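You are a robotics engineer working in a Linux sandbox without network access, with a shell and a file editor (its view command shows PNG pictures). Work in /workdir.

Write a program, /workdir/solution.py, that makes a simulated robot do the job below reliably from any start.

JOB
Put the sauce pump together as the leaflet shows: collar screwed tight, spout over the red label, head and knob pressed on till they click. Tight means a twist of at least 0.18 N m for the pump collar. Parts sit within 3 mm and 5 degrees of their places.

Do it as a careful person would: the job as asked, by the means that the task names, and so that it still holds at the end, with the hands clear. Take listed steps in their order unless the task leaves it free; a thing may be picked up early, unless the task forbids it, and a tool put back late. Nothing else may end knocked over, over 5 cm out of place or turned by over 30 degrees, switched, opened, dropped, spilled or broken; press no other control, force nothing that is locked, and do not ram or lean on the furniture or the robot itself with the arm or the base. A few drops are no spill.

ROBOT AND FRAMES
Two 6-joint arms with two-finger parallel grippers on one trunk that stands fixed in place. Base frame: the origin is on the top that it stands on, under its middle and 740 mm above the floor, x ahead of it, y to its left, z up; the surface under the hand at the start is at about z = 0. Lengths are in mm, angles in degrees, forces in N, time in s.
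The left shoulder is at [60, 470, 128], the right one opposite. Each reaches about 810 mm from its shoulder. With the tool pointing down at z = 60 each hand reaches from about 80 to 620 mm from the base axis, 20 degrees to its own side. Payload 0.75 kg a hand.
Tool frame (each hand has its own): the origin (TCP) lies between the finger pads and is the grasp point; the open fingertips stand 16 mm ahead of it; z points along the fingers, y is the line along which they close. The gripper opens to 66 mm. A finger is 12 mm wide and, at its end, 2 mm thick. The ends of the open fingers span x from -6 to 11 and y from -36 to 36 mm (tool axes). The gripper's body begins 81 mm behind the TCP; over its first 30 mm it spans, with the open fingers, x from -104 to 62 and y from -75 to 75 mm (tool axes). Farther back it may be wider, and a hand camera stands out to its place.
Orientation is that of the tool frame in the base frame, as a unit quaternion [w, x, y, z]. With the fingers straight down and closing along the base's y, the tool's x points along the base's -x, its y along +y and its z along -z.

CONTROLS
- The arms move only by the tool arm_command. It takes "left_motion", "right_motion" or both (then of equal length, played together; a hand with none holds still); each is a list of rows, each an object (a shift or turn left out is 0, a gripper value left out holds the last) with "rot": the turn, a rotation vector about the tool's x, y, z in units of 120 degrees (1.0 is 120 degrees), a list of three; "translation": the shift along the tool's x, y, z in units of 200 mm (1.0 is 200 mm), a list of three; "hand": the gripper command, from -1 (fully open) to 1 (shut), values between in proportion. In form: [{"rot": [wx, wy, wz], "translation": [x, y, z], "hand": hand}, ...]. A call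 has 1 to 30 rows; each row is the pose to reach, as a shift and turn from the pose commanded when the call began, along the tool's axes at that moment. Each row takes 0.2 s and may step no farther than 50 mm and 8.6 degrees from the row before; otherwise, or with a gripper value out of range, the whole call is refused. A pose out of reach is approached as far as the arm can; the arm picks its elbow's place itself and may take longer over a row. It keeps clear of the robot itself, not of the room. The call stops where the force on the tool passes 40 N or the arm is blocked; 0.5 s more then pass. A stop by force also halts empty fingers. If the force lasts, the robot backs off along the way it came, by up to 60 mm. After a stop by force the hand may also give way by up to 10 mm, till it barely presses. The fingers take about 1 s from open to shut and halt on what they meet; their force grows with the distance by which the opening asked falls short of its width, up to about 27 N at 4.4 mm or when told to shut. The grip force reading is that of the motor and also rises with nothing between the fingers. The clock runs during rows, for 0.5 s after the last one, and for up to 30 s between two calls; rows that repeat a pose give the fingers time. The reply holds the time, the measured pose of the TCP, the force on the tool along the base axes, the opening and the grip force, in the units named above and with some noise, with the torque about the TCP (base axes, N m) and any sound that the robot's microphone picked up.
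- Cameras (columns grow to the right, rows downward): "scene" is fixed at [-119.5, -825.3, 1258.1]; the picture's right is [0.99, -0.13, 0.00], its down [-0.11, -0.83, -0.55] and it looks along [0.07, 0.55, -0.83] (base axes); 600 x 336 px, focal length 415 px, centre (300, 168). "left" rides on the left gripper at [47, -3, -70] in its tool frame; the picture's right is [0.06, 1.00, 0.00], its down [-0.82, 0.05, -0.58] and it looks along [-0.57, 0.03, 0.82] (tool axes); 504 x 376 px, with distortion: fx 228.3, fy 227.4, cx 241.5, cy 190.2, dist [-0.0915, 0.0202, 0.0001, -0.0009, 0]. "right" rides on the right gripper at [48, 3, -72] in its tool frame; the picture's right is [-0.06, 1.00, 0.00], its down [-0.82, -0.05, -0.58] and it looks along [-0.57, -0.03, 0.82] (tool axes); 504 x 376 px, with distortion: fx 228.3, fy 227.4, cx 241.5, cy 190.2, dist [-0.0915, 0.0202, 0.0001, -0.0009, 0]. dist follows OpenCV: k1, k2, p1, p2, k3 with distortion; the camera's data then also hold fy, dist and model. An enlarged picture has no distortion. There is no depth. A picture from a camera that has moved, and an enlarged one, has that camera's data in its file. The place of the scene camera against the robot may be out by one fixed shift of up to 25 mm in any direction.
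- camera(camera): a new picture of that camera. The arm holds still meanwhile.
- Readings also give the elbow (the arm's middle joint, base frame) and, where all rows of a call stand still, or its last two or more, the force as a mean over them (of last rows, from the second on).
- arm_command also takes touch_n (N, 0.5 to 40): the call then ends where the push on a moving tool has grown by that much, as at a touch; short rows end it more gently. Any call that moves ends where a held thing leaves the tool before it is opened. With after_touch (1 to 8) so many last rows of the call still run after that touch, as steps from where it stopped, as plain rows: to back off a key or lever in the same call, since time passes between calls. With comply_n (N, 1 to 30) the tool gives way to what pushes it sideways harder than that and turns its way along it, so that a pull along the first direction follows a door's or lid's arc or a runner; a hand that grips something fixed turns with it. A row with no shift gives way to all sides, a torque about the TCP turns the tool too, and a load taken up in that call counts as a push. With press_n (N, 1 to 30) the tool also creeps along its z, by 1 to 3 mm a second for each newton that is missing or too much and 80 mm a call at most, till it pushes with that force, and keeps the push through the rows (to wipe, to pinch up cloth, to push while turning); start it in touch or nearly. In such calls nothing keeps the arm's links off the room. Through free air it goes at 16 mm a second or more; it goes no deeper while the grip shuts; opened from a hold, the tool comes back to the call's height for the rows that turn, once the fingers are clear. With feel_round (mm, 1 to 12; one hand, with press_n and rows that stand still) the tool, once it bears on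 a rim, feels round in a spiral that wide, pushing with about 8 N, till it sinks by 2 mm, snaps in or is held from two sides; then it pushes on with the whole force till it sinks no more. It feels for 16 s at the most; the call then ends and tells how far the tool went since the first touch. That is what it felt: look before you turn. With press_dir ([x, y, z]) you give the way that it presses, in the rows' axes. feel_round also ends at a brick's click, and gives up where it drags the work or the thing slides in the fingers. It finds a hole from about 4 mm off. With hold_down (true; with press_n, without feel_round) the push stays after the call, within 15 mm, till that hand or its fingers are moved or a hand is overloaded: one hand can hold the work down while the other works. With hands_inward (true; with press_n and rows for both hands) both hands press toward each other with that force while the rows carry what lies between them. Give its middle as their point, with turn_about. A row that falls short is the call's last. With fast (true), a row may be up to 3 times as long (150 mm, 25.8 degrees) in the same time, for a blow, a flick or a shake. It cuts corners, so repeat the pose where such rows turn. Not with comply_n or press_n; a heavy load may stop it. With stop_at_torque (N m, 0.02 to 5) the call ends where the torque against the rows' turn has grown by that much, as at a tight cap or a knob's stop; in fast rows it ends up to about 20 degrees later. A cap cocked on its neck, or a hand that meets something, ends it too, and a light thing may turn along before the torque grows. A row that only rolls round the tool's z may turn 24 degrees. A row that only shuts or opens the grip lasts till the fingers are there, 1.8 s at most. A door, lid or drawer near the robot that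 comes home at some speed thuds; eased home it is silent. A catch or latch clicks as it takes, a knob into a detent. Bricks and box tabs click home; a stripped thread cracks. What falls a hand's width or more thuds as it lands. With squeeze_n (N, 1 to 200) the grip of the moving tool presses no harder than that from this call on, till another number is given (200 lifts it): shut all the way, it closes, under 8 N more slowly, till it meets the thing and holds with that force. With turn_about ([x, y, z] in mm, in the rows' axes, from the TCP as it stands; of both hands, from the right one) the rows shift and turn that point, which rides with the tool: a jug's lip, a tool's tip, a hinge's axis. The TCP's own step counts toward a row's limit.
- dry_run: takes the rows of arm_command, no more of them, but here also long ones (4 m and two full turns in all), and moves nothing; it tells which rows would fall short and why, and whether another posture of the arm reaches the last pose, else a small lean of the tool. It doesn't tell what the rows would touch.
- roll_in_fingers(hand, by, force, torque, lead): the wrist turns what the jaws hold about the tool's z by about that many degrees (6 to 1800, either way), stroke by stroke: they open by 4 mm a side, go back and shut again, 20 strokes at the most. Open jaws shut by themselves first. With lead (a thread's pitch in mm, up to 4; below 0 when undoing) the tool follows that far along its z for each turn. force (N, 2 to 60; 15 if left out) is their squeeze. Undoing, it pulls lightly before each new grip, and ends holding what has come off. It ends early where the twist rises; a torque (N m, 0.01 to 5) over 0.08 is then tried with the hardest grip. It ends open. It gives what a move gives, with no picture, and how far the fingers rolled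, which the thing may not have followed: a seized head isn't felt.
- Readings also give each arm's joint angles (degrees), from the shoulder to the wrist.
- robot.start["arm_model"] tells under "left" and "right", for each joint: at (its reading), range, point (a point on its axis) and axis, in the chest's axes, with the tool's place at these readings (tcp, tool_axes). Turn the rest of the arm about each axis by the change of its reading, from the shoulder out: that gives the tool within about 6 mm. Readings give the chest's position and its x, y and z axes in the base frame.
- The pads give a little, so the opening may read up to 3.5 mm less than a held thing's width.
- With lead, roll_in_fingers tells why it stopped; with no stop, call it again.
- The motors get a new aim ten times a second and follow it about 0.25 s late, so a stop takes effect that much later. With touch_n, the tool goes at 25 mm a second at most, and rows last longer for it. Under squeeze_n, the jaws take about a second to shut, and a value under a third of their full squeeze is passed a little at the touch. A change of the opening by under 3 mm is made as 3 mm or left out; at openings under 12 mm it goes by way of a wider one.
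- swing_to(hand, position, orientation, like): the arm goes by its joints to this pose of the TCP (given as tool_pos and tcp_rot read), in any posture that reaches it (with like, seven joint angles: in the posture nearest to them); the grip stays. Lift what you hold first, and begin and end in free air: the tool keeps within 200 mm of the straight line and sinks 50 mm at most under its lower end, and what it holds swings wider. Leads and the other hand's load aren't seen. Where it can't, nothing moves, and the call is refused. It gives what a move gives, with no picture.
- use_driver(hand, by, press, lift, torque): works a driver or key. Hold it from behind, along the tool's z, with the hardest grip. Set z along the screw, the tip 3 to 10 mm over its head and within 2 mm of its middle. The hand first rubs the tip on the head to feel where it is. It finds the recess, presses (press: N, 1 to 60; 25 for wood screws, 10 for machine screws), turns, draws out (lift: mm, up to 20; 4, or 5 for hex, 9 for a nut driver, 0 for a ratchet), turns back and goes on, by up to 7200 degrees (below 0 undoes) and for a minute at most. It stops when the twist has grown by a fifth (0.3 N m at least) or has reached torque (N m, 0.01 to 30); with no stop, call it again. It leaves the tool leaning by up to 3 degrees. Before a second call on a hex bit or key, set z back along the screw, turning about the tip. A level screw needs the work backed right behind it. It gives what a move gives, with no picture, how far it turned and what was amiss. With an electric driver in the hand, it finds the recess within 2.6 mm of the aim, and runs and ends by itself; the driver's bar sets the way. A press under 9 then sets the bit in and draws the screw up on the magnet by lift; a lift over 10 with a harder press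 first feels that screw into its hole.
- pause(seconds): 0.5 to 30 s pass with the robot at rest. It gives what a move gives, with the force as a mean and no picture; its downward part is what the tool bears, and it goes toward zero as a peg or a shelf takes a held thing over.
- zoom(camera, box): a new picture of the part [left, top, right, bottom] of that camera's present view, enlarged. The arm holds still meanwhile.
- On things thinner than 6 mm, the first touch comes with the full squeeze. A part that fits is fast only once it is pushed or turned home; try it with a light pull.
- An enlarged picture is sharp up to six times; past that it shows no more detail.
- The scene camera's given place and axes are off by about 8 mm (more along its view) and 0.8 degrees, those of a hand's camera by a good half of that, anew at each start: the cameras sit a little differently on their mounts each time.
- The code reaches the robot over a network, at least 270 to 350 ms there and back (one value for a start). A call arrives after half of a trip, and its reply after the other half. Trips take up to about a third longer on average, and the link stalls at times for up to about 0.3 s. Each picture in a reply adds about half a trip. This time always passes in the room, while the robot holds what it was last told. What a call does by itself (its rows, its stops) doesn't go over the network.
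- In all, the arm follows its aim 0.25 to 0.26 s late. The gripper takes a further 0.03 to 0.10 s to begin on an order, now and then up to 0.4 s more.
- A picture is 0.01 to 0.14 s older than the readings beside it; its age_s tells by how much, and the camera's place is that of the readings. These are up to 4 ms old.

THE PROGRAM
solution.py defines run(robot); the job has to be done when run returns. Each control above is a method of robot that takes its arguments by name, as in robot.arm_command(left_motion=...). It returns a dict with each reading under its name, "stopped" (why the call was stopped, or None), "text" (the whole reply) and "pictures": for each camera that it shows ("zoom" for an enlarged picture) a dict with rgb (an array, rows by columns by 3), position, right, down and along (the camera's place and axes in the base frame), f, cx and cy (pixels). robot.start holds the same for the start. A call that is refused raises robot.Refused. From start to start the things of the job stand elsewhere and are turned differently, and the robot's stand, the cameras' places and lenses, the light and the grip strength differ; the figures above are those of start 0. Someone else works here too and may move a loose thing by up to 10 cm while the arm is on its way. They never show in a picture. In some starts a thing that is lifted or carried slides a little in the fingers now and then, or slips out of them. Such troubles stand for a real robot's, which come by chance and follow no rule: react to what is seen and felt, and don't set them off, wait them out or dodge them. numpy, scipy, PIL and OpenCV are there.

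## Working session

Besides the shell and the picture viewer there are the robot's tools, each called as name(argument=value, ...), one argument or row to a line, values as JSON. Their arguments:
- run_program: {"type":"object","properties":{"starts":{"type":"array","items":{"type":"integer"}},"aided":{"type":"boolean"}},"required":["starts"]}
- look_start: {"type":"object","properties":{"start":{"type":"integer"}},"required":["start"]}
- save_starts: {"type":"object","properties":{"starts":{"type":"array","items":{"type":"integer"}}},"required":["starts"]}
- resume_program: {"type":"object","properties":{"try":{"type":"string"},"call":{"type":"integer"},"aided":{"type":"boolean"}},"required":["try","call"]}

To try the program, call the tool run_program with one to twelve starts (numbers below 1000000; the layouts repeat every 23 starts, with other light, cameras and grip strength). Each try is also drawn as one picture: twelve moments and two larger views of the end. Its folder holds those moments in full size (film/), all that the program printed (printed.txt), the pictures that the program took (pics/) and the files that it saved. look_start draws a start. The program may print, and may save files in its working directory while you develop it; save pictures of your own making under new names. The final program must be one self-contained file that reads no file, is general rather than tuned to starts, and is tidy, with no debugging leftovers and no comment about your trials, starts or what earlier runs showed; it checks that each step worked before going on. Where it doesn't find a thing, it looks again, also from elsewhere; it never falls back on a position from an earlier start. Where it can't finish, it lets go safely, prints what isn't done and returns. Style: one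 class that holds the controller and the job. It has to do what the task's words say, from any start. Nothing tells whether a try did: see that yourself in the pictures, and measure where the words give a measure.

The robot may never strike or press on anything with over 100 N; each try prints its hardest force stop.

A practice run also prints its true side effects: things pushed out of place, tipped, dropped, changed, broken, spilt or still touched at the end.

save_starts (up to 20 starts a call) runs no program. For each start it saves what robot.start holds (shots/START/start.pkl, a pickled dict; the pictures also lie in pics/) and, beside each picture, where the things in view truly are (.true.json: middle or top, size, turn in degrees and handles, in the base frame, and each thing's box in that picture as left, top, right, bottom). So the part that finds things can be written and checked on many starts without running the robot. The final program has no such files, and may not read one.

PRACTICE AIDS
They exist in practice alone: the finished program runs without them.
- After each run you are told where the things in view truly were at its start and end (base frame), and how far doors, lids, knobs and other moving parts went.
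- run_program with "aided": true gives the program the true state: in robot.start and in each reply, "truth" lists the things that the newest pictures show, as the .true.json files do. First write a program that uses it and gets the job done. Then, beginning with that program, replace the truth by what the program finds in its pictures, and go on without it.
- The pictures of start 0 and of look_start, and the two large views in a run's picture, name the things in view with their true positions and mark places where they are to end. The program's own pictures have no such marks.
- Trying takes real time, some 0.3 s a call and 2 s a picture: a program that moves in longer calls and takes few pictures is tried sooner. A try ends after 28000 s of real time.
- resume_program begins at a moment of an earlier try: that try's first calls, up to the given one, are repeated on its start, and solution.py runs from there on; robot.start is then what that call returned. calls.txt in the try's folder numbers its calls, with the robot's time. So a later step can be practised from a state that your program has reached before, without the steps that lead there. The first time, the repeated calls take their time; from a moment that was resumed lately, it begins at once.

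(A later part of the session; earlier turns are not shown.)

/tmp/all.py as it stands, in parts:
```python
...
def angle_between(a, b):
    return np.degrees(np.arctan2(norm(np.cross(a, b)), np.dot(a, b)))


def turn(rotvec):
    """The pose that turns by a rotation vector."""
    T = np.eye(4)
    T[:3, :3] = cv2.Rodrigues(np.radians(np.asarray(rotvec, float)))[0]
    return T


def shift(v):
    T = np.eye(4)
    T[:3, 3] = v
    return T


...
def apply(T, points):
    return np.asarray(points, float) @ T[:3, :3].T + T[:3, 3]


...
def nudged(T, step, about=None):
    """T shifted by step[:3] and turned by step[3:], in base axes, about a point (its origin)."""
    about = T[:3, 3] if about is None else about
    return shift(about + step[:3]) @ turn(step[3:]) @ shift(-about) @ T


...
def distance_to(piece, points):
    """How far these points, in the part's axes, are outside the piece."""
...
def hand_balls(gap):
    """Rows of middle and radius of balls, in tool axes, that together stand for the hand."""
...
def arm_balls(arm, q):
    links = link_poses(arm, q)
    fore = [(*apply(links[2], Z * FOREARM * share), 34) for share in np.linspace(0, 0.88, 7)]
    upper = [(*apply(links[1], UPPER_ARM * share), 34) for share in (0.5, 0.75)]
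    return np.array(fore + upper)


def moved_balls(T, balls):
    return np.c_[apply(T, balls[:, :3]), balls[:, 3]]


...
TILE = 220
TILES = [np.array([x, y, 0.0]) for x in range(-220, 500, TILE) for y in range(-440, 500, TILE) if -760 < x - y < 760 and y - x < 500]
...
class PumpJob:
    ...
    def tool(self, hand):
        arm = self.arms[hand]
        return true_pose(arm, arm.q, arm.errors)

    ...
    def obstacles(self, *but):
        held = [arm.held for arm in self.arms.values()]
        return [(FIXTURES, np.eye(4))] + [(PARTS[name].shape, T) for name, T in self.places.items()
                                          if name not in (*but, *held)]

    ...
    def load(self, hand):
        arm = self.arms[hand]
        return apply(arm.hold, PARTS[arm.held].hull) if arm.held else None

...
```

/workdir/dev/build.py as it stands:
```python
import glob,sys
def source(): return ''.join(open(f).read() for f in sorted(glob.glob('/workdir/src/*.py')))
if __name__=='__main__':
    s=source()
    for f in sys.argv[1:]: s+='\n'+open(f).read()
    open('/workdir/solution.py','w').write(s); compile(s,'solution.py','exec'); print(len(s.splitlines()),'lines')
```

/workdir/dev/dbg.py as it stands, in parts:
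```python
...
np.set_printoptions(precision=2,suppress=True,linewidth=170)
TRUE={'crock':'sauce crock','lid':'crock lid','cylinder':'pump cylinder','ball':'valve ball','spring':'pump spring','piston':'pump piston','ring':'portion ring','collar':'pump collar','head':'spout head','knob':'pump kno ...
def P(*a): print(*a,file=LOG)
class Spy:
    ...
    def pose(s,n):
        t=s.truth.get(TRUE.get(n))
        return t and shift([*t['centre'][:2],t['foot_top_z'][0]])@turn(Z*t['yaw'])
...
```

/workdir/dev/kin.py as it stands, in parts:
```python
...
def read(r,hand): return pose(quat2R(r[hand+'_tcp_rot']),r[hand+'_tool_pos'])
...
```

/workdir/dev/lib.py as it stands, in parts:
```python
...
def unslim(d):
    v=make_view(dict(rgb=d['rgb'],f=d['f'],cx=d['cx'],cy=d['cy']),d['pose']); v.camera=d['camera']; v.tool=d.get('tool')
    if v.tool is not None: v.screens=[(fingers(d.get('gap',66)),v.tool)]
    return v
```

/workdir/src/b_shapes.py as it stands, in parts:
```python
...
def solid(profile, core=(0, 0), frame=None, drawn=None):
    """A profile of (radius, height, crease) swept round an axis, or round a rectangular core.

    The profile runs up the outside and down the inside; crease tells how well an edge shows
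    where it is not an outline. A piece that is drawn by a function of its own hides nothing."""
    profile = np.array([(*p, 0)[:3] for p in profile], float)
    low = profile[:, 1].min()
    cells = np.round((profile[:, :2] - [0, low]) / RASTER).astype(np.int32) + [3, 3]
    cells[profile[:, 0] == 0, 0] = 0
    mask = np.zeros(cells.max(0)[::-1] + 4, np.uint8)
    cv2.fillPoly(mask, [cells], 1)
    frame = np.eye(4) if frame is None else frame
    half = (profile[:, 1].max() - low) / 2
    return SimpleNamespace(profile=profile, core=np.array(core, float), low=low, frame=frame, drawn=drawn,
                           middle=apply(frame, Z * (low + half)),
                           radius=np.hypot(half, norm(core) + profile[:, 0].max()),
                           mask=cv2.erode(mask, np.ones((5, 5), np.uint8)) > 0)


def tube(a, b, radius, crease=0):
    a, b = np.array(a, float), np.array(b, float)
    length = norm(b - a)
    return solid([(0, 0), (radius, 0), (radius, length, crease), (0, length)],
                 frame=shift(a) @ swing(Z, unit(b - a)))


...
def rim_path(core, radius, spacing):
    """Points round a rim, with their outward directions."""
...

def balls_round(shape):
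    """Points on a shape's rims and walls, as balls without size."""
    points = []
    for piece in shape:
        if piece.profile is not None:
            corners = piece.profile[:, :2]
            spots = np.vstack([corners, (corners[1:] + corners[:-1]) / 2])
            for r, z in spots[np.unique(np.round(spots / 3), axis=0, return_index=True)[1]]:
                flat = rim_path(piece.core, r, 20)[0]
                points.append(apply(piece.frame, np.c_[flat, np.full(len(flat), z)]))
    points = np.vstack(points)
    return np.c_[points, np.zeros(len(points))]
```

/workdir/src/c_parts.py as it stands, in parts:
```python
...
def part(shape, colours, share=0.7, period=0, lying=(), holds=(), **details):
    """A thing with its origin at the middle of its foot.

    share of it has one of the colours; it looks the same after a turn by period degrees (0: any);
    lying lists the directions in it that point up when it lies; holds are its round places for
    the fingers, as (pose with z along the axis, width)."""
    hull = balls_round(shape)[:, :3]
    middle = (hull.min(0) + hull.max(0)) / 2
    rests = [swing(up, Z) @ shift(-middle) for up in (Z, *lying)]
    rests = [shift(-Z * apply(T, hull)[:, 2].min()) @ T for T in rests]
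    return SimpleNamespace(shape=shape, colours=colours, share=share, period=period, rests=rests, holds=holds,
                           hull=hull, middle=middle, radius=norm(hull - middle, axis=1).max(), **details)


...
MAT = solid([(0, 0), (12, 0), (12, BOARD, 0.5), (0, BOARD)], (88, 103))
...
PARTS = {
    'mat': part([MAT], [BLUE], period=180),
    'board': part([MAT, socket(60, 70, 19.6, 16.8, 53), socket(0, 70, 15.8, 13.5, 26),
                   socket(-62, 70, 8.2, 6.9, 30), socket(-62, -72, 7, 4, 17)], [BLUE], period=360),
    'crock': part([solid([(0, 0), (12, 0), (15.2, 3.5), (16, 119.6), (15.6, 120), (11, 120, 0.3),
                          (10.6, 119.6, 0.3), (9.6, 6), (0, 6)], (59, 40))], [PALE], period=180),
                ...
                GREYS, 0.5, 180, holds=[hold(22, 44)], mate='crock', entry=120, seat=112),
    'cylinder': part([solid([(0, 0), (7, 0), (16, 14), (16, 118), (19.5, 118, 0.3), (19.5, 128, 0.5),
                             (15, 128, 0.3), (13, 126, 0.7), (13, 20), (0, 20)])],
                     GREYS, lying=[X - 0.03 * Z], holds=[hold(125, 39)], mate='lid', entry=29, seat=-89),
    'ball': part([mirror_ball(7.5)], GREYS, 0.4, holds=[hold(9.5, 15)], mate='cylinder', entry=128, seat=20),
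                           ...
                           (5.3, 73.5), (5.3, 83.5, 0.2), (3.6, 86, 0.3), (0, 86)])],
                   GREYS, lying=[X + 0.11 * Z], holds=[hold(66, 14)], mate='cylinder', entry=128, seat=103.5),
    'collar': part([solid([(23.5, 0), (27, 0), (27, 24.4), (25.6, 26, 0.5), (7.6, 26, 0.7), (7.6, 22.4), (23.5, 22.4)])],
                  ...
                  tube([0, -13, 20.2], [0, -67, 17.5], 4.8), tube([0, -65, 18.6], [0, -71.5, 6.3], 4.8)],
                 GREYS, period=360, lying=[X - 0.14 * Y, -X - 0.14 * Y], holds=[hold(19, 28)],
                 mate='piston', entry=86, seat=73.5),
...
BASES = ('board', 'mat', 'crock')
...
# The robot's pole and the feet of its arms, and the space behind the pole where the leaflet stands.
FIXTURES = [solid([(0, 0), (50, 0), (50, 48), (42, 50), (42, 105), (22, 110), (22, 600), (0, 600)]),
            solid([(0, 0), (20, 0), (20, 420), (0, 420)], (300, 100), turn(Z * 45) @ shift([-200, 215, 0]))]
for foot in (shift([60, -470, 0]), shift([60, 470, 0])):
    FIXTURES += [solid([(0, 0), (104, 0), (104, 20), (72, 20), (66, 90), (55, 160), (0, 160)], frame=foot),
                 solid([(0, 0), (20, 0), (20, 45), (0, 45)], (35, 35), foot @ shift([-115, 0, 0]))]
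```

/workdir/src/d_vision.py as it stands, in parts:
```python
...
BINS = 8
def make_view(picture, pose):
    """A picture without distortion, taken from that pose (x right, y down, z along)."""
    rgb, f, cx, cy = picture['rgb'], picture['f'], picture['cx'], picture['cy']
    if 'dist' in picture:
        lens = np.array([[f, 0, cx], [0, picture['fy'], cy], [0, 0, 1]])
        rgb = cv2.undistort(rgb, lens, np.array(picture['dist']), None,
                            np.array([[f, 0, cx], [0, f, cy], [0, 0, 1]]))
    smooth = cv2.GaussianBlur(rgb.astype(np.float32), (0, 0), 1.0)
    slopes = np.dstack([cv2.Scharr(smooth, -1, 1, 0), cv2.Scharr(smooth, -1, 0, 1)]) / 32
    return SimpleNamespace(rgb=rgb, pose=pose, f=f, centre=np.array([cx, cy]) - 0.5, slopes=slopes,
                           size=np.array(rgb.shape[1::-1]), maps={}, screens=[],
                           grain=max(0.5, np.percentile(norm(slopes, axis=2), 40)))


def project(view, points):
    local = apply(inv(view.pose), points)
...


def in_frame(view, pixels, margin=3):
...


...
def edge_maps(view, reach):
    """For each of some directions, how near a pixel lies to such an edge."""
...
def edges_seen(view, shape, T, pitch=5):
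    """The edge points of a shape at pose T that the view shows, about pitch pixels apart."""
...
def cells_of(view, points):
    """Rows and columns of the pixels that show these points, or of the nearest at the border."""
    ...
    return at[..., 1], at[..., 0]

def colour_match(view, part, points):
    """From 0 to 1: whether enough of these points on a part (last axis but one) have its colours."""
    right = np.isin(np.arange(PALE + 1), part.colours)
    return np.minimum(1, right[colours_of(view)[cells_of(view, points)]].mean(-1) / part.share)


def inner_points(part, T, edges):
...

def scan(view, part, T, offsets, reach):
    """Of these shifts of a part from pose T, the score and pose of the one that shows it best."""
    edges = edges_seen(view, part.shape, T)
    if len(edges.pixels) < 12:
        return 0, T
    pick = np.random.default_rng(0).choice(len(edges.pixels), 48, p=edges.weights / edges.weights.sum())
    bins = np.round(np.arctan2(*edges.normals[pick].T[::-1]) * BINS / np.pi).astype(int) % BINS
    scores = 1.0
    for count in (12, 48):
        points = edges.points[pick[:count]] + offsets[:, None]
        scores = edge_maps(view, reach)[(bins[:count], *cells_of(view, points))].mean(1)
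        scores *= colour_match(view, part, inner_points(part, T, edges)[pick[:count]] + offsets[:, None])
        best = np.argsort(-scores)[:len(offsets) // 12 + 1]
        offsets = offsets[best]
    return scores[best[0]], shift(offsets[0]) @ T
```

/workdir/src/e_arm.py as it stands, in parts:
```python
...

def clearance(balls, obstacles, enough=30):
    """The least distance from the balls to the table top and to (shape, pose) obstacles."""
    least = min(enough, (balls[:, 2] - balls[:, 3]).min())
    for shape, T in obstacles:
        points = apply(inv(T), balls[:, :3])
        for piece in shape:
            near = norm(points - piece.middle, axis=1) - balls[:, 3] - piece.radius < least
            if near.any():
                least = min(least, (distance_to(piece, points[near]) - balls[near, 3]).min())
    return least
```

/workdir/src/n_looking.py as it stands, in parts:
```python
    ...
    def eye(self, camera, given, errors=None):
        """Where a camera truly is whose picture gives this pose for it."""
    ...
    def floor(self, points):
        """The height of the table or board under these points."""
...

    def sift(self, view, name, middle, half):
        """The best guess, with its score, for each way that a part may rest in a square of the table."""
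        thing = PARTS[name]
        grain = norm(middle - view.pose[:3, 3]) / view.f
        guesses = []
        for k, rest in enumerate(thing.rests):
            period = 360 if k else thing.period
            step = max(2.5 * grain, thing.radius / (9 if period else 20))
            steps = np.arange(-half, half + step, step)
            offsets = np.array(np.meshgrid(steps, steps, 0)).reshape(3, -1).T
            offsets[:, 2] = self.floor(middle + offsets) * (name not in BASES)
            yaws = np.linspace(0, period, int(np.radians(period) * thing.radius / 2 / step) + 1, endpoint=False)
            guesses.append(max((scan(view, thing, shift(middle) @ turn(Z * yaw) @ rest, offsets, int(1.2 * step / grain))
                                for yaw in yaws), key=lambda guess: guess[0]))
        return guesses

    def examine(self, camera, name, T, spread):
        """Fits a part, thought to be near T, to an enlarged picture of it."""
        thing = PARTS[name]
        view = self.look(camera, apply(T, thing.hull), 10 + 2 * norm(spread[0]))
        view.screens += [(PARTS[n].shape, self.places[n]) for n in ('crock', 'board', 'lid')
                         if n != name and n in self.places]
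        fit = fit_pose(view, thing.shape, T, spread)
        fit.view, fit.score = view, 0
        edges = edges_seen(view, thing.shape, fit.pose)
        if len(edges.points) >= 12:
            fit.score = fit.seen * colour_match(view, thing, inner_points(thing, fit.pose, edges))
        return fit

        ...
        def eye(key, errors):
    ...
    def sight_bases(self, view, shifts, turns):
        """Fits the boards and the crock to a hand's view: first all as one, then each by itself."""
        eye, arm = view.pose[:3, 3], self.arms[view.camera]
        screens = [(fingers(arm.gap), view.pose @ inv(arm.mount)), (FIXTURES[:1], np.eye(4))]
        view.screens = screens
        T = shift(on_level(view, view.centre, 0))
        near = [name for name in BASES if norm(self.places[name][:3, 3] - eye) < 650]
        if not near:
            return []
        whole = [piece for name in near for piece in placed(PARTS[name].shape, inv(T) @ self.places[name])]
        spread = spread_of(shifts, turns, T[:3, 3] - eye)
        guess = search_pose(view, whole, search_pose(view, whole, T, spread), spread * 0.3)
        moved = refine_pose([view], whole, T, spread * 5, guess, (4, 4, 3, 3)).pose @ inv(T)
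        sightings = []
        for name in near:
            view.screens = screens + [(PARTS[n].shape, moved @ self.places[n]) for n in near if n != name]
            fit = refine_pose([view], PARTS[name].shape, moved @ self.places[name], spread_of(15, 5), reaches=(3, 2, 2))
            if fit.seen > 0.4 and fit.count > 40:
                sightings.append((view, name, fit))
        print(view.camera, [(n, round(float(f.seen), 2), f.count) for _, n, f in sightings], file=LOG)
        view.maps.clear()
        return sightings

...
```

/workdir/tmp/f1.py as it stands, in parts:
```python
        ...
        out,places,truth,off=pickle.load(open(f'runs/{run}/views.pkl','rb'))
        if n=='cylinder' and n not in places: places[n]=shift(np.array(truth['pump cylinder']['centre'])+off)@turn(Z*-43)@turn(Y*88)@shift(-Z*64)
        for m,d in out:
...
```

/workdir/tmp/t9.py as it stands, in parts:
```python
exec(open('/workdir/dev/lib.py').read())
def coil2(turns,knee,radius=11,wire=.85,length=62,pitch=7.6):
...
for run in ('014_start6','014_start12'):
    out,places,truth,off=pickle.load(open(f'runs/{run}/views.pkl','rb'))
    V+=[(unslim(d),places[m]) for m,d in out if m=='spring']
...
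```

View /workdir/tmp/m1.png

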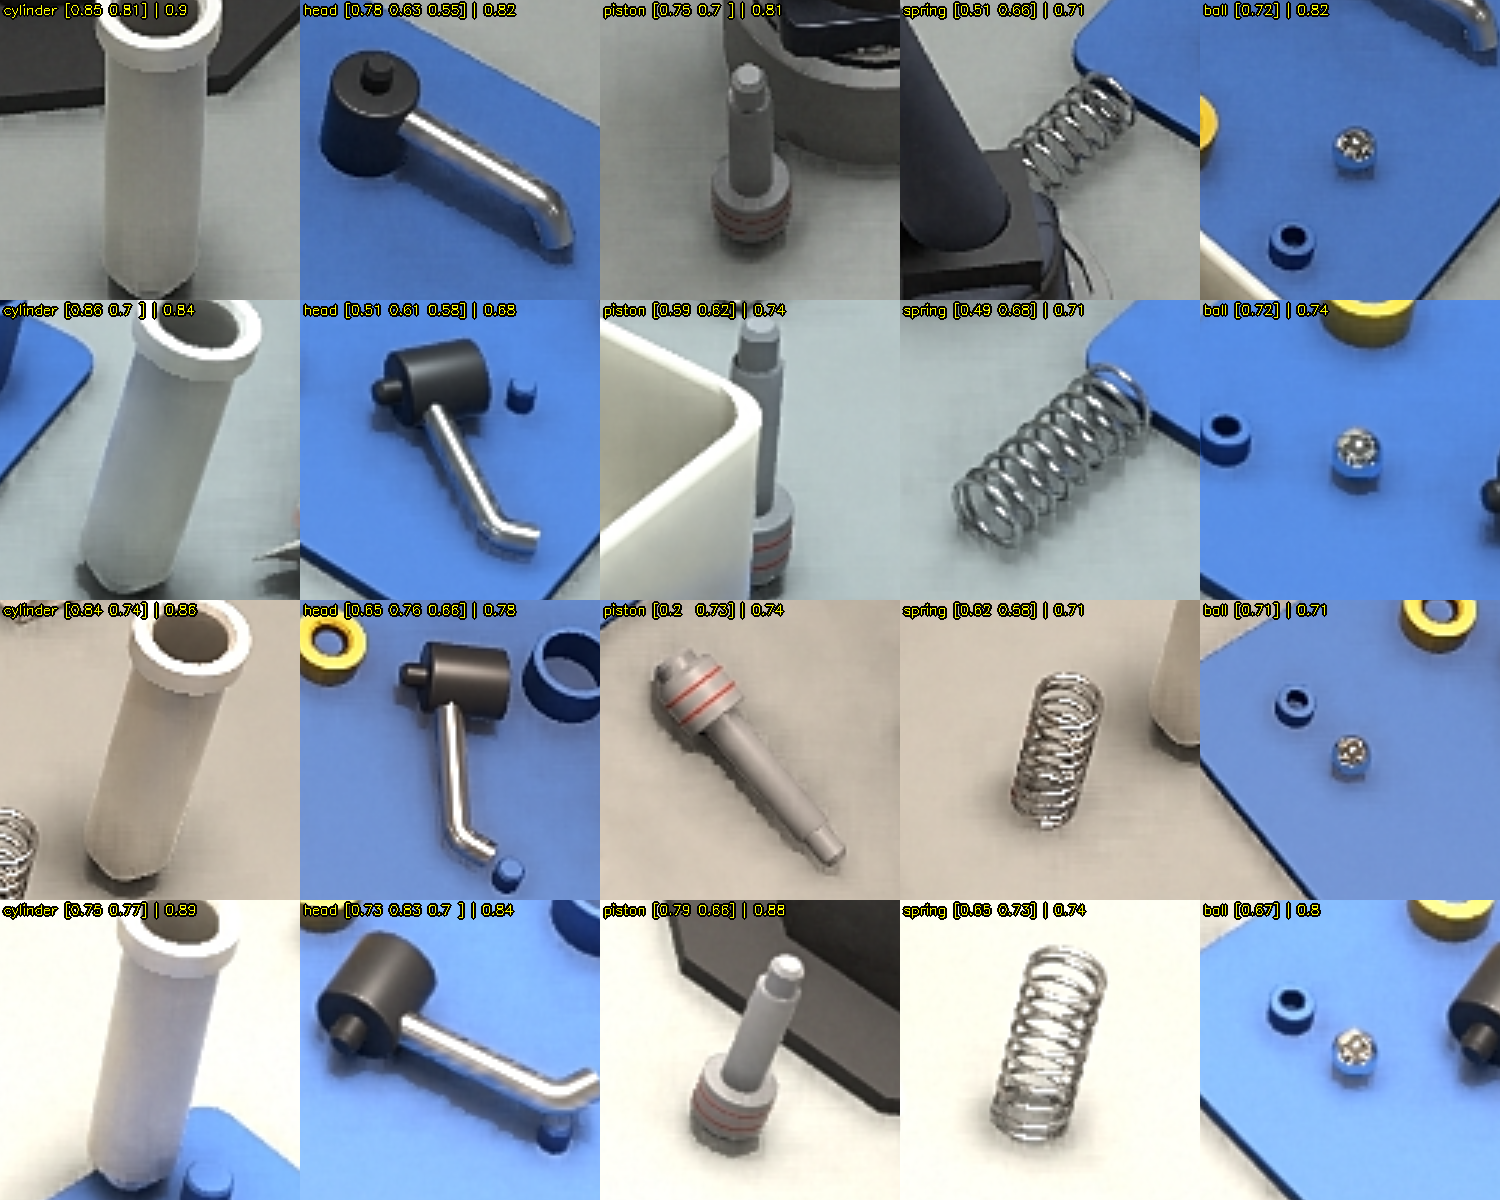

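```bash
cd /workdir; python3 - <<'E'
p='src/d_vision.py'; s=open(p).read()
i=s.index('def scan(')
s=s[:i]+'''def scan(view, part, T, offsets, step, twist):
    """The score and pose with which a part shows best, shifted from T by about one of the offsets.

    The offsets lie step apart; the part may also be turned by up to twist about the vertical."""
    edges = edges_seen(view, part.shape, T)
    if len(edges.pixels) < 12 or not len(offsets):
        return 0, T
    rng = np.random.default_rng(0)
    pick = rng.choice(len(edges.pixels), 64, p=edges.weights / edges.weights.sum())
    bins = np.round(np.arctan2(*edges.normals[pick].T[::-1]) * BINS / np.pi).astype(int) % BINS
    middle = apply(T, part.middle)
    points, inner = edges.points[pick], inner_points(part, T, edges)[pick]
    swirl = np.radians(np.cross(Z, points - middle))
    reach = int(1.2 * step * view.f / norm(middle - view.pose[:3, 3]))
    moves = np.c_[offsets, np.zeros(len(offsets))]
    for count, reach, keep, copies, scatter in ((16, reach, 200, 1, 0), (64, reach, 8, 60, 0.6),
                                                (64, 2, 4, 40, 0.2), (64, 1, 1, 1, 0)):
        shifts = moves[:, None, :3] + moves[:, None, 3:] * swirl[:count]
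        scores = edge_maps(view, reach)[(bins[:count], *cells_of(view, points[:count] + shifts))].mean(1)
        scores *= colour_match(view, part, inner[:count] + shifts)
        moves = np.repeat(moves[np.argsort(-scores)[:keep]], copies, 0)
        moves += rng.normal(size=moves.shape) * scatter * [step, step, 0, twist]
    return scores.max(), nudged(T, np.r_[moves[0, :3], 0, 0, moves[0, 3]], middle)
'''
s=s.replace("* scatter * [step, step, 0, twist]","* [step, step, 0, twist] * scatter")
open(p,'w').write(s)
p='src/e_arm.py'; s=open(p).read()
i=s.index('def clearance(')
s=s[:i]+'''def distances(points, obstacles, enough):
    """How far each point is from the nearest of the (shape, pose) obstacles, up to enough."""
    least = np.array(np.broadcast_to(enough, len(points)), float)
    for shape, T in obstacles:
        local = apply(inv(T), points)
        for piece in shape:
            near = norm(local - piece.middle, axis=1) - piece.radius < least
            if near.any():
                least[near] = np.minimum(least[near], distance_to(piece, local[near]))
    return least


def clearance(balls, obstacles, enough):
    """The least distance from the balls to the table top and the obstacles, up to enough."""
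    points, radii = balls[:, :3], balls[:, 3]
    return (distances(points, obstacles, np.minimum(points[:, 2], enough + radii)) - radii).min()
'''
open(p,'w').write(s)
p='src/n_looking.py'; s=open(p).read()
i=s.index('    def sift('); j=s.index('    def examine(')
s=s[:i]+'''    def sift(self, view, name, middle, half):
        """The best guess, with its score, for each way that a part may rest in a square of the table."""
        thing = PARTS[name]
        grain = norm(middle - view.pose[:3, 3]) / view.f
        guesses = []
        for k, rest in enumerate(thing.rests):
            period = 360 if k else thing.period
            step = max(2.5 * grain, thing.radius / (9 if period else 20))
            steps = np.arange(-half, half + step, step)
            spots = middle + np.array(np.meshgrid(steps, steps, 0)).reshape(3, -1).T
            spots[:, 2] = self.floor(spots) * (name not in BASES)
            centres = spots + apply(rest, thing.middle)
            free = on_table(spots) & in_frame(view, project(view, centres))
            free &= busy_near(view, centres, thing.radius / grain)
            free[free] = distances(centres[free], self.obstacles(name), 6) > 5
            if free.any():
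                yaws = np.linspace(0, period, int(np.radians(period) * thing.radius / 2 / step) + 1, endpoint=False)
                guesses.append(max((scan(view, thing, shift(middle) @ turn(Z * yaw) @ rest, spots[free] - middle,
                                         step, period / len(yaws) / 2) for yaw in yaws), key=lambda guess: guess[0]))
        return guesses

'''+s[j:]
open(p,'w').write(s)
p='src/d_vision.py'; s=open(p).read()
s=s.replace('''def colour_match(''','''def busy_near(view, points, reach):
    """Whether the picture has clear edges within reach pixels of these points."""
    if 'calm' not in view.maps:
        calm = (norm(view.slopes, axis=2) < 5 * view.grain).astype(np.uint8)
        view.maps['calm'] = cv2.distanceTransform(cv2.medianBlur(calm, 3), cv2.DIST_L2, 3)
    return view.maps['calm'][cells_of(view, points)] < reach


def colour_match(''')
open(p,'w').write(s)
p='src/c_parts.py'; s=open(p).read()
s+='''

def on_table(points):
    """Whether these points lie over the part of the table, askew to the robot, that it works on."""
    along, across = points[..., 0] + points[..., 1], points[..., 0] - points[..., 1]
    return (np.abs(across) < 560) & (-720 < along) & (along < 1000)
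'''
open(p,'w').write(s)
E
cat > tmp/d1.py <<'E'
exec(open('/workdir/dev/lib.py').read()); import time
TRUE={'crock':'sauce crock','lid':'crock lid','cylinder':'pump cylinder','ball':'valve ball','spring':'pump spring','piston':'pump piston','ring':'portion ring','collar':'pump collar','head':'spout head','knob':'pump knob','board':'blue peg board'}
for run in sys.argv[1:]:
    out,places,truth,off=pickle.load(open(f'runs/{run}/views.pkl','rb'))
    J=PumpJob.__new__(PumpJob); J.places={n:places[n] for n in BASES}; J.arms={}; V=[unslim(o) for o in out[:len(TILES)]]
    for n in ['lid','knob','ring','collar','cylinder','head','piston','spring','ball']:
        t=time.time(); c=np.array(truth[TRUE[n]]['centre'])+off
        G=sorted([g for v,m in zip(V,TILES) for g in J.sift(v,n,m,TILE/2)],key=lambda g:-g[0])
        ok=[norm(apply(T,PARTS[n].middle)-c)<12 and abs(angle_between(Z,T[:3,2])-truth[TRUE[n]]['tilt'])<30 for s,T in G]
        k=ok.index(True) if any(ok) else None
        if k is not None: J.places[n]=G[k][1]
        print(run[4:],n,'rank',k,'%.2f'%G[k][0] if k is not None else '',[(round(float(s),2),*apply(T,PARTS[n].middle).round().astype(int).tolist()) for (s,T),o in zip(G,ok) if not o][:2],'%.1fs'%(time.time()-t))
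E
python3 tmp/d1.py 015_start0 015_start13 & python3 tmp/d1.py 015_start20 015_start25 > tmp/o.txt; wait; cat tmp/o.txt
```

```text
start0 lid rank 0 0.84 [(0.67, 142, -42, 14), (0.53, 112, -120, 14)] 3.7s
start0 knob rank 0 0.92 [(0.07, 388, 398, 9), (0.06, 298, 321, 9)] 0.5s
start0 ring rank 0 0.82 [(0.0, -134, -549, 7), (0.0, -324, -329, 15)] 0.3s
start0 collar rank 0 0.76 [(0.35, 15, 56, 13), (0.31, 269, 329, 13)] 0.4s
start0 cylinder rank 0 0.82 [(0.71, 73, 329, 21), (0.69, 73, 330, 21)] 5.2s
start0 head rank 0 0.78 [(0.61, 162, -165, 20), (0.58, 272, 369, 20)] 16.1s
start0 piston rank 0 0.74 [(0.58, 164, -159, 16), (0.58, -45, -42, 16)] 6.0s
start0 spring rank None  [(0.57, -68, -184, 31), (0.53, 148, -137, 11)] 5.4s
start0 ball rank None  [(0.74, -193, -432, 8), (0.74, -253, 305, 8)] 0.3s
start13 lid rank 0 0.78 [(0.56, 167, -1, 14), (0.53, 446, 490, 14)] 3.8s
start13 knob rank 0 0.89 [(0.23, 110, -62, 9), (0.2, 106, -61, 9)] 0.4s
start13 ring rank 0 0.74 [(0.2, -322, 168, 7), (0.0, -168, -549, 7)] 0.3s
start13 collar rank 0 0.87 [(0.44, 107, -328, 13), (0.44, -126, 7, 13)] 0.4s
start13 cylinder rank 0 0.82 [(0.73, 338, 330, 21), (0.68, -33, 75, 21)] 5.4s
start13 head rank 14 0.52 [(0.57, 445, 516, 18), (0.57, 326, 429, 20)] 18.0s
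start13 piston rank 7 0.57 [(0.61, 334, 442, 16), (0.6, -19, 86, 16)] 6.2s
start13 spring rank 4 0.47 [(0.54, 340, 422, 11), (0.5, 329, 469, 11)] 6.0s
start13 ball rank None  [(0.72, 72, -338, 8), (0.67, 221, 149, 16)] 0.4s
start20 lid rank 0 0.83 [(0.6, 248, 16, 14), (0.46, 474, 508, 14)] 3.7s
start20 knob rank 0 0.60 [(0.12, 492, 478, 9), (0.09, 238, -25, 9)] 0.4s
start20 ring rank 0 0.82 [(0.28, -243, 250, 7), (0.05, 325, 214, 15)] 0.3s
start20 collar rank 0 0.72 [(0.41, -80, -10, 13), (0.4, -34, -332, 21)] 0.3s
start20 cylinder rank 0 0.80 [(0.68, 72, 227, 21), (0.64, -171, -364, 21)] 4.7s
start20 head rank 0 0.67 [(0.66, 253, -25, 19), (0.6, 423, 492, 20)] 16.3s
start20 piston rank None  [(0.64, 223, -33, 16), (0.62, 481, 367, 16)] 5.9s
start20 spring rank 3 0.51 [(0.7, 223, -33, 11), (0.55, 518, 481, 11)] 5.3s
start20 ball rank 1 0.64 [(0.78, 301, 218, 16), (0.63, -73, -353, 8)] 0.3s
start25 lid rank 0 0.83 [(0.67, 364, 483, 14), (0.59, 202, -28, 14)] 3.6s
start25 knob rank 0 0.88 [(0.14, 169, -95, 9), (0.07, 328, 466, 9)] 0.4s
start25 ring rank 0 0.48 [(0.03, -314, 167, 7), (0.0, -169, -549, 7)] 0.3s
start25 collar rank 0 0.81 [(0.46, -62, -11, 13), (0.34, -35, -532, 13)] 0.3s
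start25 cylinder rank 2 0.72 [(0.75, 326, 150, 29), (0.75, 388, 409, 64)] 5.1s
start25 head rank 0 0.74 [(0.64, 150, 381, 20), (0.64, 331, 161, 26)] 16.3s
start25 piston rank 2 0.68 [(0.76, 148, 384, 16), (0.7, 343, 129, 24)] 5.9s
start25 spring rank 0 0.53 [(0.53, 321, 473, 11), (0.52, 10, 259, 11)] 5.1s
start25 ball rank None  [(0.73, 230, 147, 16), (0.65, 159, 379, 8)] 0.3s
```

```bash
cd /workdir; python3 - <<'E'
p='src/c_parts.py'; s=open(p).read()
s=s.replace("X - 0.03 * Z","X + 0.03 * Z").replace("X + 0.11 * Z","X - 0.12 * Z").replace("[X - 0.14 * Y, -X - 0.14 * Y]","[0.13 * Y + X, 0.13 * Y - X]")
s=s.replace("solid([(0, 0), (50, 0), (50, 48), (42, 50), (42, 105), (22, 110), (22, 600), (0, 600)]),","solid([(0, 0), (50, 0), (50, 48), (42, 50), (42, 105), (0, 105)]), tube(0 * Z, 600 * Z, 22),")
s=s.replace("""[solid([(0, 0), (104, 0), (104, 20), (72, 20), (66, 90), (55, 160), (0, 160)], frame=foot),""","""[solid([(0, 0), (104, 0), (104, 20), (0, 20)], frame=foot),
                 solid([(0, 0), (74, 0), (66, 90), (55, 160), (0, 160)], frame=foot),""")
open(p,'w').write(s)
p='src/b_shapes.py'; s=open(p).read()
i=s.index('def balls_round')
s=s[:i]+'''def points_on(piece):
    """Points on a swept piece's rims and walls, in the part's axes."""
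    corners = piece.profile[:, :2]
    spots = np.vstack([corners, (corners[1:] + corners[:-1]) / 2])
    rims = [np.pad(rim_path(piece.core, r, 20)[0], ((0, 0), (0, 1)), constant_values=z)
            for r, z in spots[np.unique(np.round(spots / 3), axis=0, return_index=True)[1]]]
    return apply(piece.frame, np.vstack(rims))


'''
s=s.replace("""    return SimpleNamespace(profile=profile, core=np.array(core, float), low=low, frame=frame, drawn=drawn,
                           middle=apply(frame, Z * (low + half)),
                           radius=np.hypot(half, norm(core) + profile[:, 0].max()),
                           mask=cv2.erode(mask, np.ones((5, 5), np.uint8)) > 0)
""","""    piece = SimpleNamespace(profile=profile, core=np.array(core, float), low=low, frame=frame, drawn=drawn,
                            middle=apply(frame, Z * (low + half)),
                            radius=np.hypot(half, norm(core) + profile[:, 0].max()),
                            mask=cv2.erode(mask, np.ones((5, 5), np.uint8)) > 0)
    piece.points = points_on(piece)
    return piece
""")
open(p,'w').write(s)
p='src/c_parts.py'; s=open(p).read()
s=s.replace("hull = balls_round(shape)[:, :3]","hull = np.vstack([piece.points for piece in shape])")
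open(p,'w').write(s)
p='src/d_vision.py'; s=open(p).read()
i=s.index('def busy_near('); j=s.index('def colour_match(')
s=s[:i]+'''def explain(view, clouds, grain):
    """Marks the outlines of these clouds of points as known, and maps the edges that are left.

    grain is the size of a pixel on the table."""
    known = np.zeros(view.size[::-1], np.uint8)
    for points in clouds:
        ahead = points[(points - view.pose[:3, 3]) @ view.pose[:3, 2] > 20]
        if len(ahead) > 2:
            cv2.fillConvexPoly(known, cv2.convexHull(np.round(project(view, ahead)).astype(np.int32)), 1)
    view.unknown = cv2.dilate(known, np.ones((5, 5), np.uint8)) == 0
    busy = cv2.medianBlur(((view.steepness > 5 * view.grain) & view.unknown).astype(np.uint8), 3)
    view.calm = cv2.distanceTransform(1 - busy, cv2.DIST_L2, 3) * grain
    view.clutter = cv2.blur(busy.astype(np.float32), (int(130 / grain),) * 2)


'''+s[j:]
s=s.replace('''    return SimpleNamespace(rgb=rgb, pose=pose, f=f, centre=np.array([cx, cy]) - 0.5, slopes=slopes,
                           size=np.array(rgb.shape[1::-1]), maps={}, screens=[],
                           grain=max(0.5, np.percentile(norm(slopes, axis=2), 40)))''','''    steepness = norm(slopes, axis=2)
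    return SimpleNamespace(rgb=rgb, pose=pose, f=f, centre=np.array([cx, cy]) - 0.5, slopes=slopes,
                           size=np.array(rgb.shape[1::-1]), maps={}, screens=[], steepness=steepness,
                           grain=max(0.5, np.percentile(steepness, 40)))''')
s=s.replace('''        scores = edge_maps(view, reach)[(bins[:count], *cells_of(view, points[:count] + shifts))].mean(1)
''','''        cells = cells_of(view, points[:count] + shifts)
        scores = (edge_maps(view, reach)[(bins[:count], *cells)] * view.unknown[cells]).mean(1)
        scores *= 1 - np.clip(2.5 * view.clutter[cells].mean(1) - 0.4, 0, 0.5)
''')
open(p,'w').write(s)
p='src/n_looking.py'; s=open(p).read()
s=s.replace('''            free &= busy_near(view, centres, thing.radius / grain)
''','''            free &= view.calm[cells_of(view, centres)] < 0.4 * thing.radius + 4
''')
s=s.replace('''        guesses = []
        for k, rest''','''        explain(view, self.known_bodies(name), grain)
        guesses = []
        for k, rest''')
s=s.replace('''    def sift(''','''    def known_bodies(self, but):
        """Clouds of points for the robot and all that is known to stand on the table and boards."""
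        clouds = [apply(T, piece.points) for shape, T in self.obstacles(but) for piece in shape if piece is not MAT]
        star = np.vstack([np.eye(3), -np.eye(3)])
        for hand, arm in self.arms.items():
            links = arm_balls(arm, arm.q)
            for balls in (links[:-2], links[-2:], *(moved_balls(self.tool(hand), half) for half in hand_halves(arm.gap))):
                clouds.append((balls[:, None, :3] + balls[:, None, 3:] * star).reshape(-1, 3))
        return clouds

    def sift(''')
s=s.replace("""            for balls in (links[:-2], links[-2:], *(moved_balls(self.tool(hand), half) for half in hand_halves(arm.gap))):
""","""            for balls in (links[:-2], links[-2:], moved_balls(self.tool(hand), hand_balls(arm.gap)))[:2 + (hand != view.camera)]:
""").replace("def known_bodies(self, but):","def known_bodies(self, view, but):").replace("self.known_bodies(name)","self.known_bodies(view, name)").replace("(FIXTURES[:1], np.eye(4))","(FIXTURES[:2], np.eye(4))")
open(p,'w').write(s)
E
sed -i 's/<12 and/<14 and/' tmp/d1.py
python3 tmp/d1.py 015_start0 015_start13 & python3 tmp/d1.py 015_start20 015_start25 > tmp/o.txt; wait; cat tmp/o.txt
```

```text
start0 lid rank 0 0.72 [(0.44, -68, -175, 14), (0.32, 215, -246, 14)] 4.1s
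start0 knob rank 0 0.92 [(0.03, 388, 398, 9), (0.03, 298, 321, 9)] 0.5s
start0 ring rank 0 0.77 [(0.0, -128, -549, 7), (0.0, -324, -329, 15)] 0.3s
start0 collar rank 0 0.60 [(0.28, 141, -334, 13), (0.25, 16, -255, 13)] 0.3s
start0 cylinder rank None  [(0.48, 558, 335, 17), (0.44, 338, 555, 17)] 5.3s
start0 head rank 0 0.64 [(0.52, 168, -170, 20), (0.49, -16, -71, 20)] 15.3s
start0 piston rank None  [(0.5, 181, -163, 10), (0.48, 38, -163, 10)] 5.1s
start0 spring rank None  [(0.5, -47, -77, 31), (0.45, -115, -523, 31)] 4.6s
start0 ball rank 0 0.61 [(0.59, -47, -56, 8), (0.53, 65, 111, 8)] 0.3s
start13 lid rank 0 0.57 [(0.4, 169, 0, 14), (0.31, -246, -310, 14)] 3.9s
start13 knob rank 0 0.74 [(0.15, -107, -323, 17), (0.14, -94, -326, 17)] 0.5s
start13 ring rank 0 0.67 [(0.0, -203, -515, 7), (0.0, -329, -329, 7)] 0.3s
start13 collar rank 0 0.78 [(0.43, 108, -327, 13), (0.37, 108, -327, 13)] 0.4s
start13 cylinder rank 0 0.58 [(0.48, 318, 342, 17), (0.48, 334, 332, 17)] 5.0s
start13 head rank 10 0.38 [(0.47, 187, -81, 20), (0.42, 316, 296, 20)] 15.2s
start13 piston rank 14 0.33 [(0.48, 194, -75, 10), (0.47, -66, -314, 10)] 4.9s
start13 spring rank None  [(0.4, -84, -332, 11), (0.38, -95, -92, 11)] 4.4s
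start13 ball rank 0 0.61 [(0.42, -121, -72, 8), (0.41, 23, -186, 8)] 0.3s
start20 lid rank 0 0.53 [(0.38, 245, 31, 14), (0.32, 19, 237, 14)] 4.4s
start20 knob rank 0 0.42 [(0.06, 492, 478, 9), (0.05, 211, -39, 9)] 0.5s
start20 ring rank 0 0.57 [(0.04, 324, 215, 15), (0.0, -168, -549, 7)] 0.3s
start20 collar rank 0 0.54 [(0.32, -34, -332, 21), (0.23, -203, -333, 13)] 0.4s
start20 cylinder rank 0 0.70 [(0.59, 78, 227, 17), (0.56, -167, -373, 17)] 5.7s
start20 head rank 0 0.53 [(0.51, 261, -38, 19), (0.48, 216, -57, 10)] 15.7s
start20 piston rank 13 0.37 [(0.44, 154, 193, 10), (0.44, 27, -100, 10)] 5.1s
start20 spring rank 0 0.47 [(0.43, 150, 173, 11), (0.42, 229, -58, 11)] 4.7s
start20 ball rank 0 0.64 [(0.45, -101, -404, 8), (0.42, 97, -178, 8)] 0.3s
start25 lid rank 0 0.53 [(0.51, 367, 327, 14), (0.38, 195, -16, 14)] 3.7s
start25 knob rank 0 0.71 [(0.07, 235, -113, 9), (0.04, 328, 466, 9)] 0.4s
start25 ring rank 0 0.24 [(0.0, -171, -547, 7), (0.0, -329, -329, 7)] 0.3s
start25 collar rank 0 0.61 [(0.09, 279, 152, 21), (0.09, 170, 485, 13)] 0.3s
start25 cylinder rank 0 0.63 [(0.6, 111, 179, 17), (0.57, 115, 180, 17)] 4.6s
start25 head rank 6 0.46 [(0.52, 375, 106, 20), (0.52, 2, 256, 10)] 13.2s
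start25 piston rank 10 0.40 [(0.58, 7, 257, 10), (0.52, 353, 112, 51)] 4.4s
start25 spring rank 0 0.53 [(0.52, 10, 259, 11), (0.43, 402, 105, 11)] 3.7s
start25 ball rank 0 0.54 [(0.45, 66, -229, 8), (0.43, -15, 77, 8)] 0.2s
```

```bash
cd /workdir; ls; wc -l src/*.py dev/*.py
```

```text
dev
pics
runs
shots
solution.py
src
start0
tmp
tools_mont.py
   82 src/a_geometry.py
  204 src/b_shapes.py
   78 src/c_parts.py
  238 src/d_vision.py
  133 src/e_arm.py
  164 src/m_motion.py
  237 src/n_looking.py
    6 dev/build.py
   18 dev/dbg.py
   30 dev/devio.py
   56 dev/kin.py
   23 dev/lib.py
   37 dev/shapefit.py
 1306 total
```

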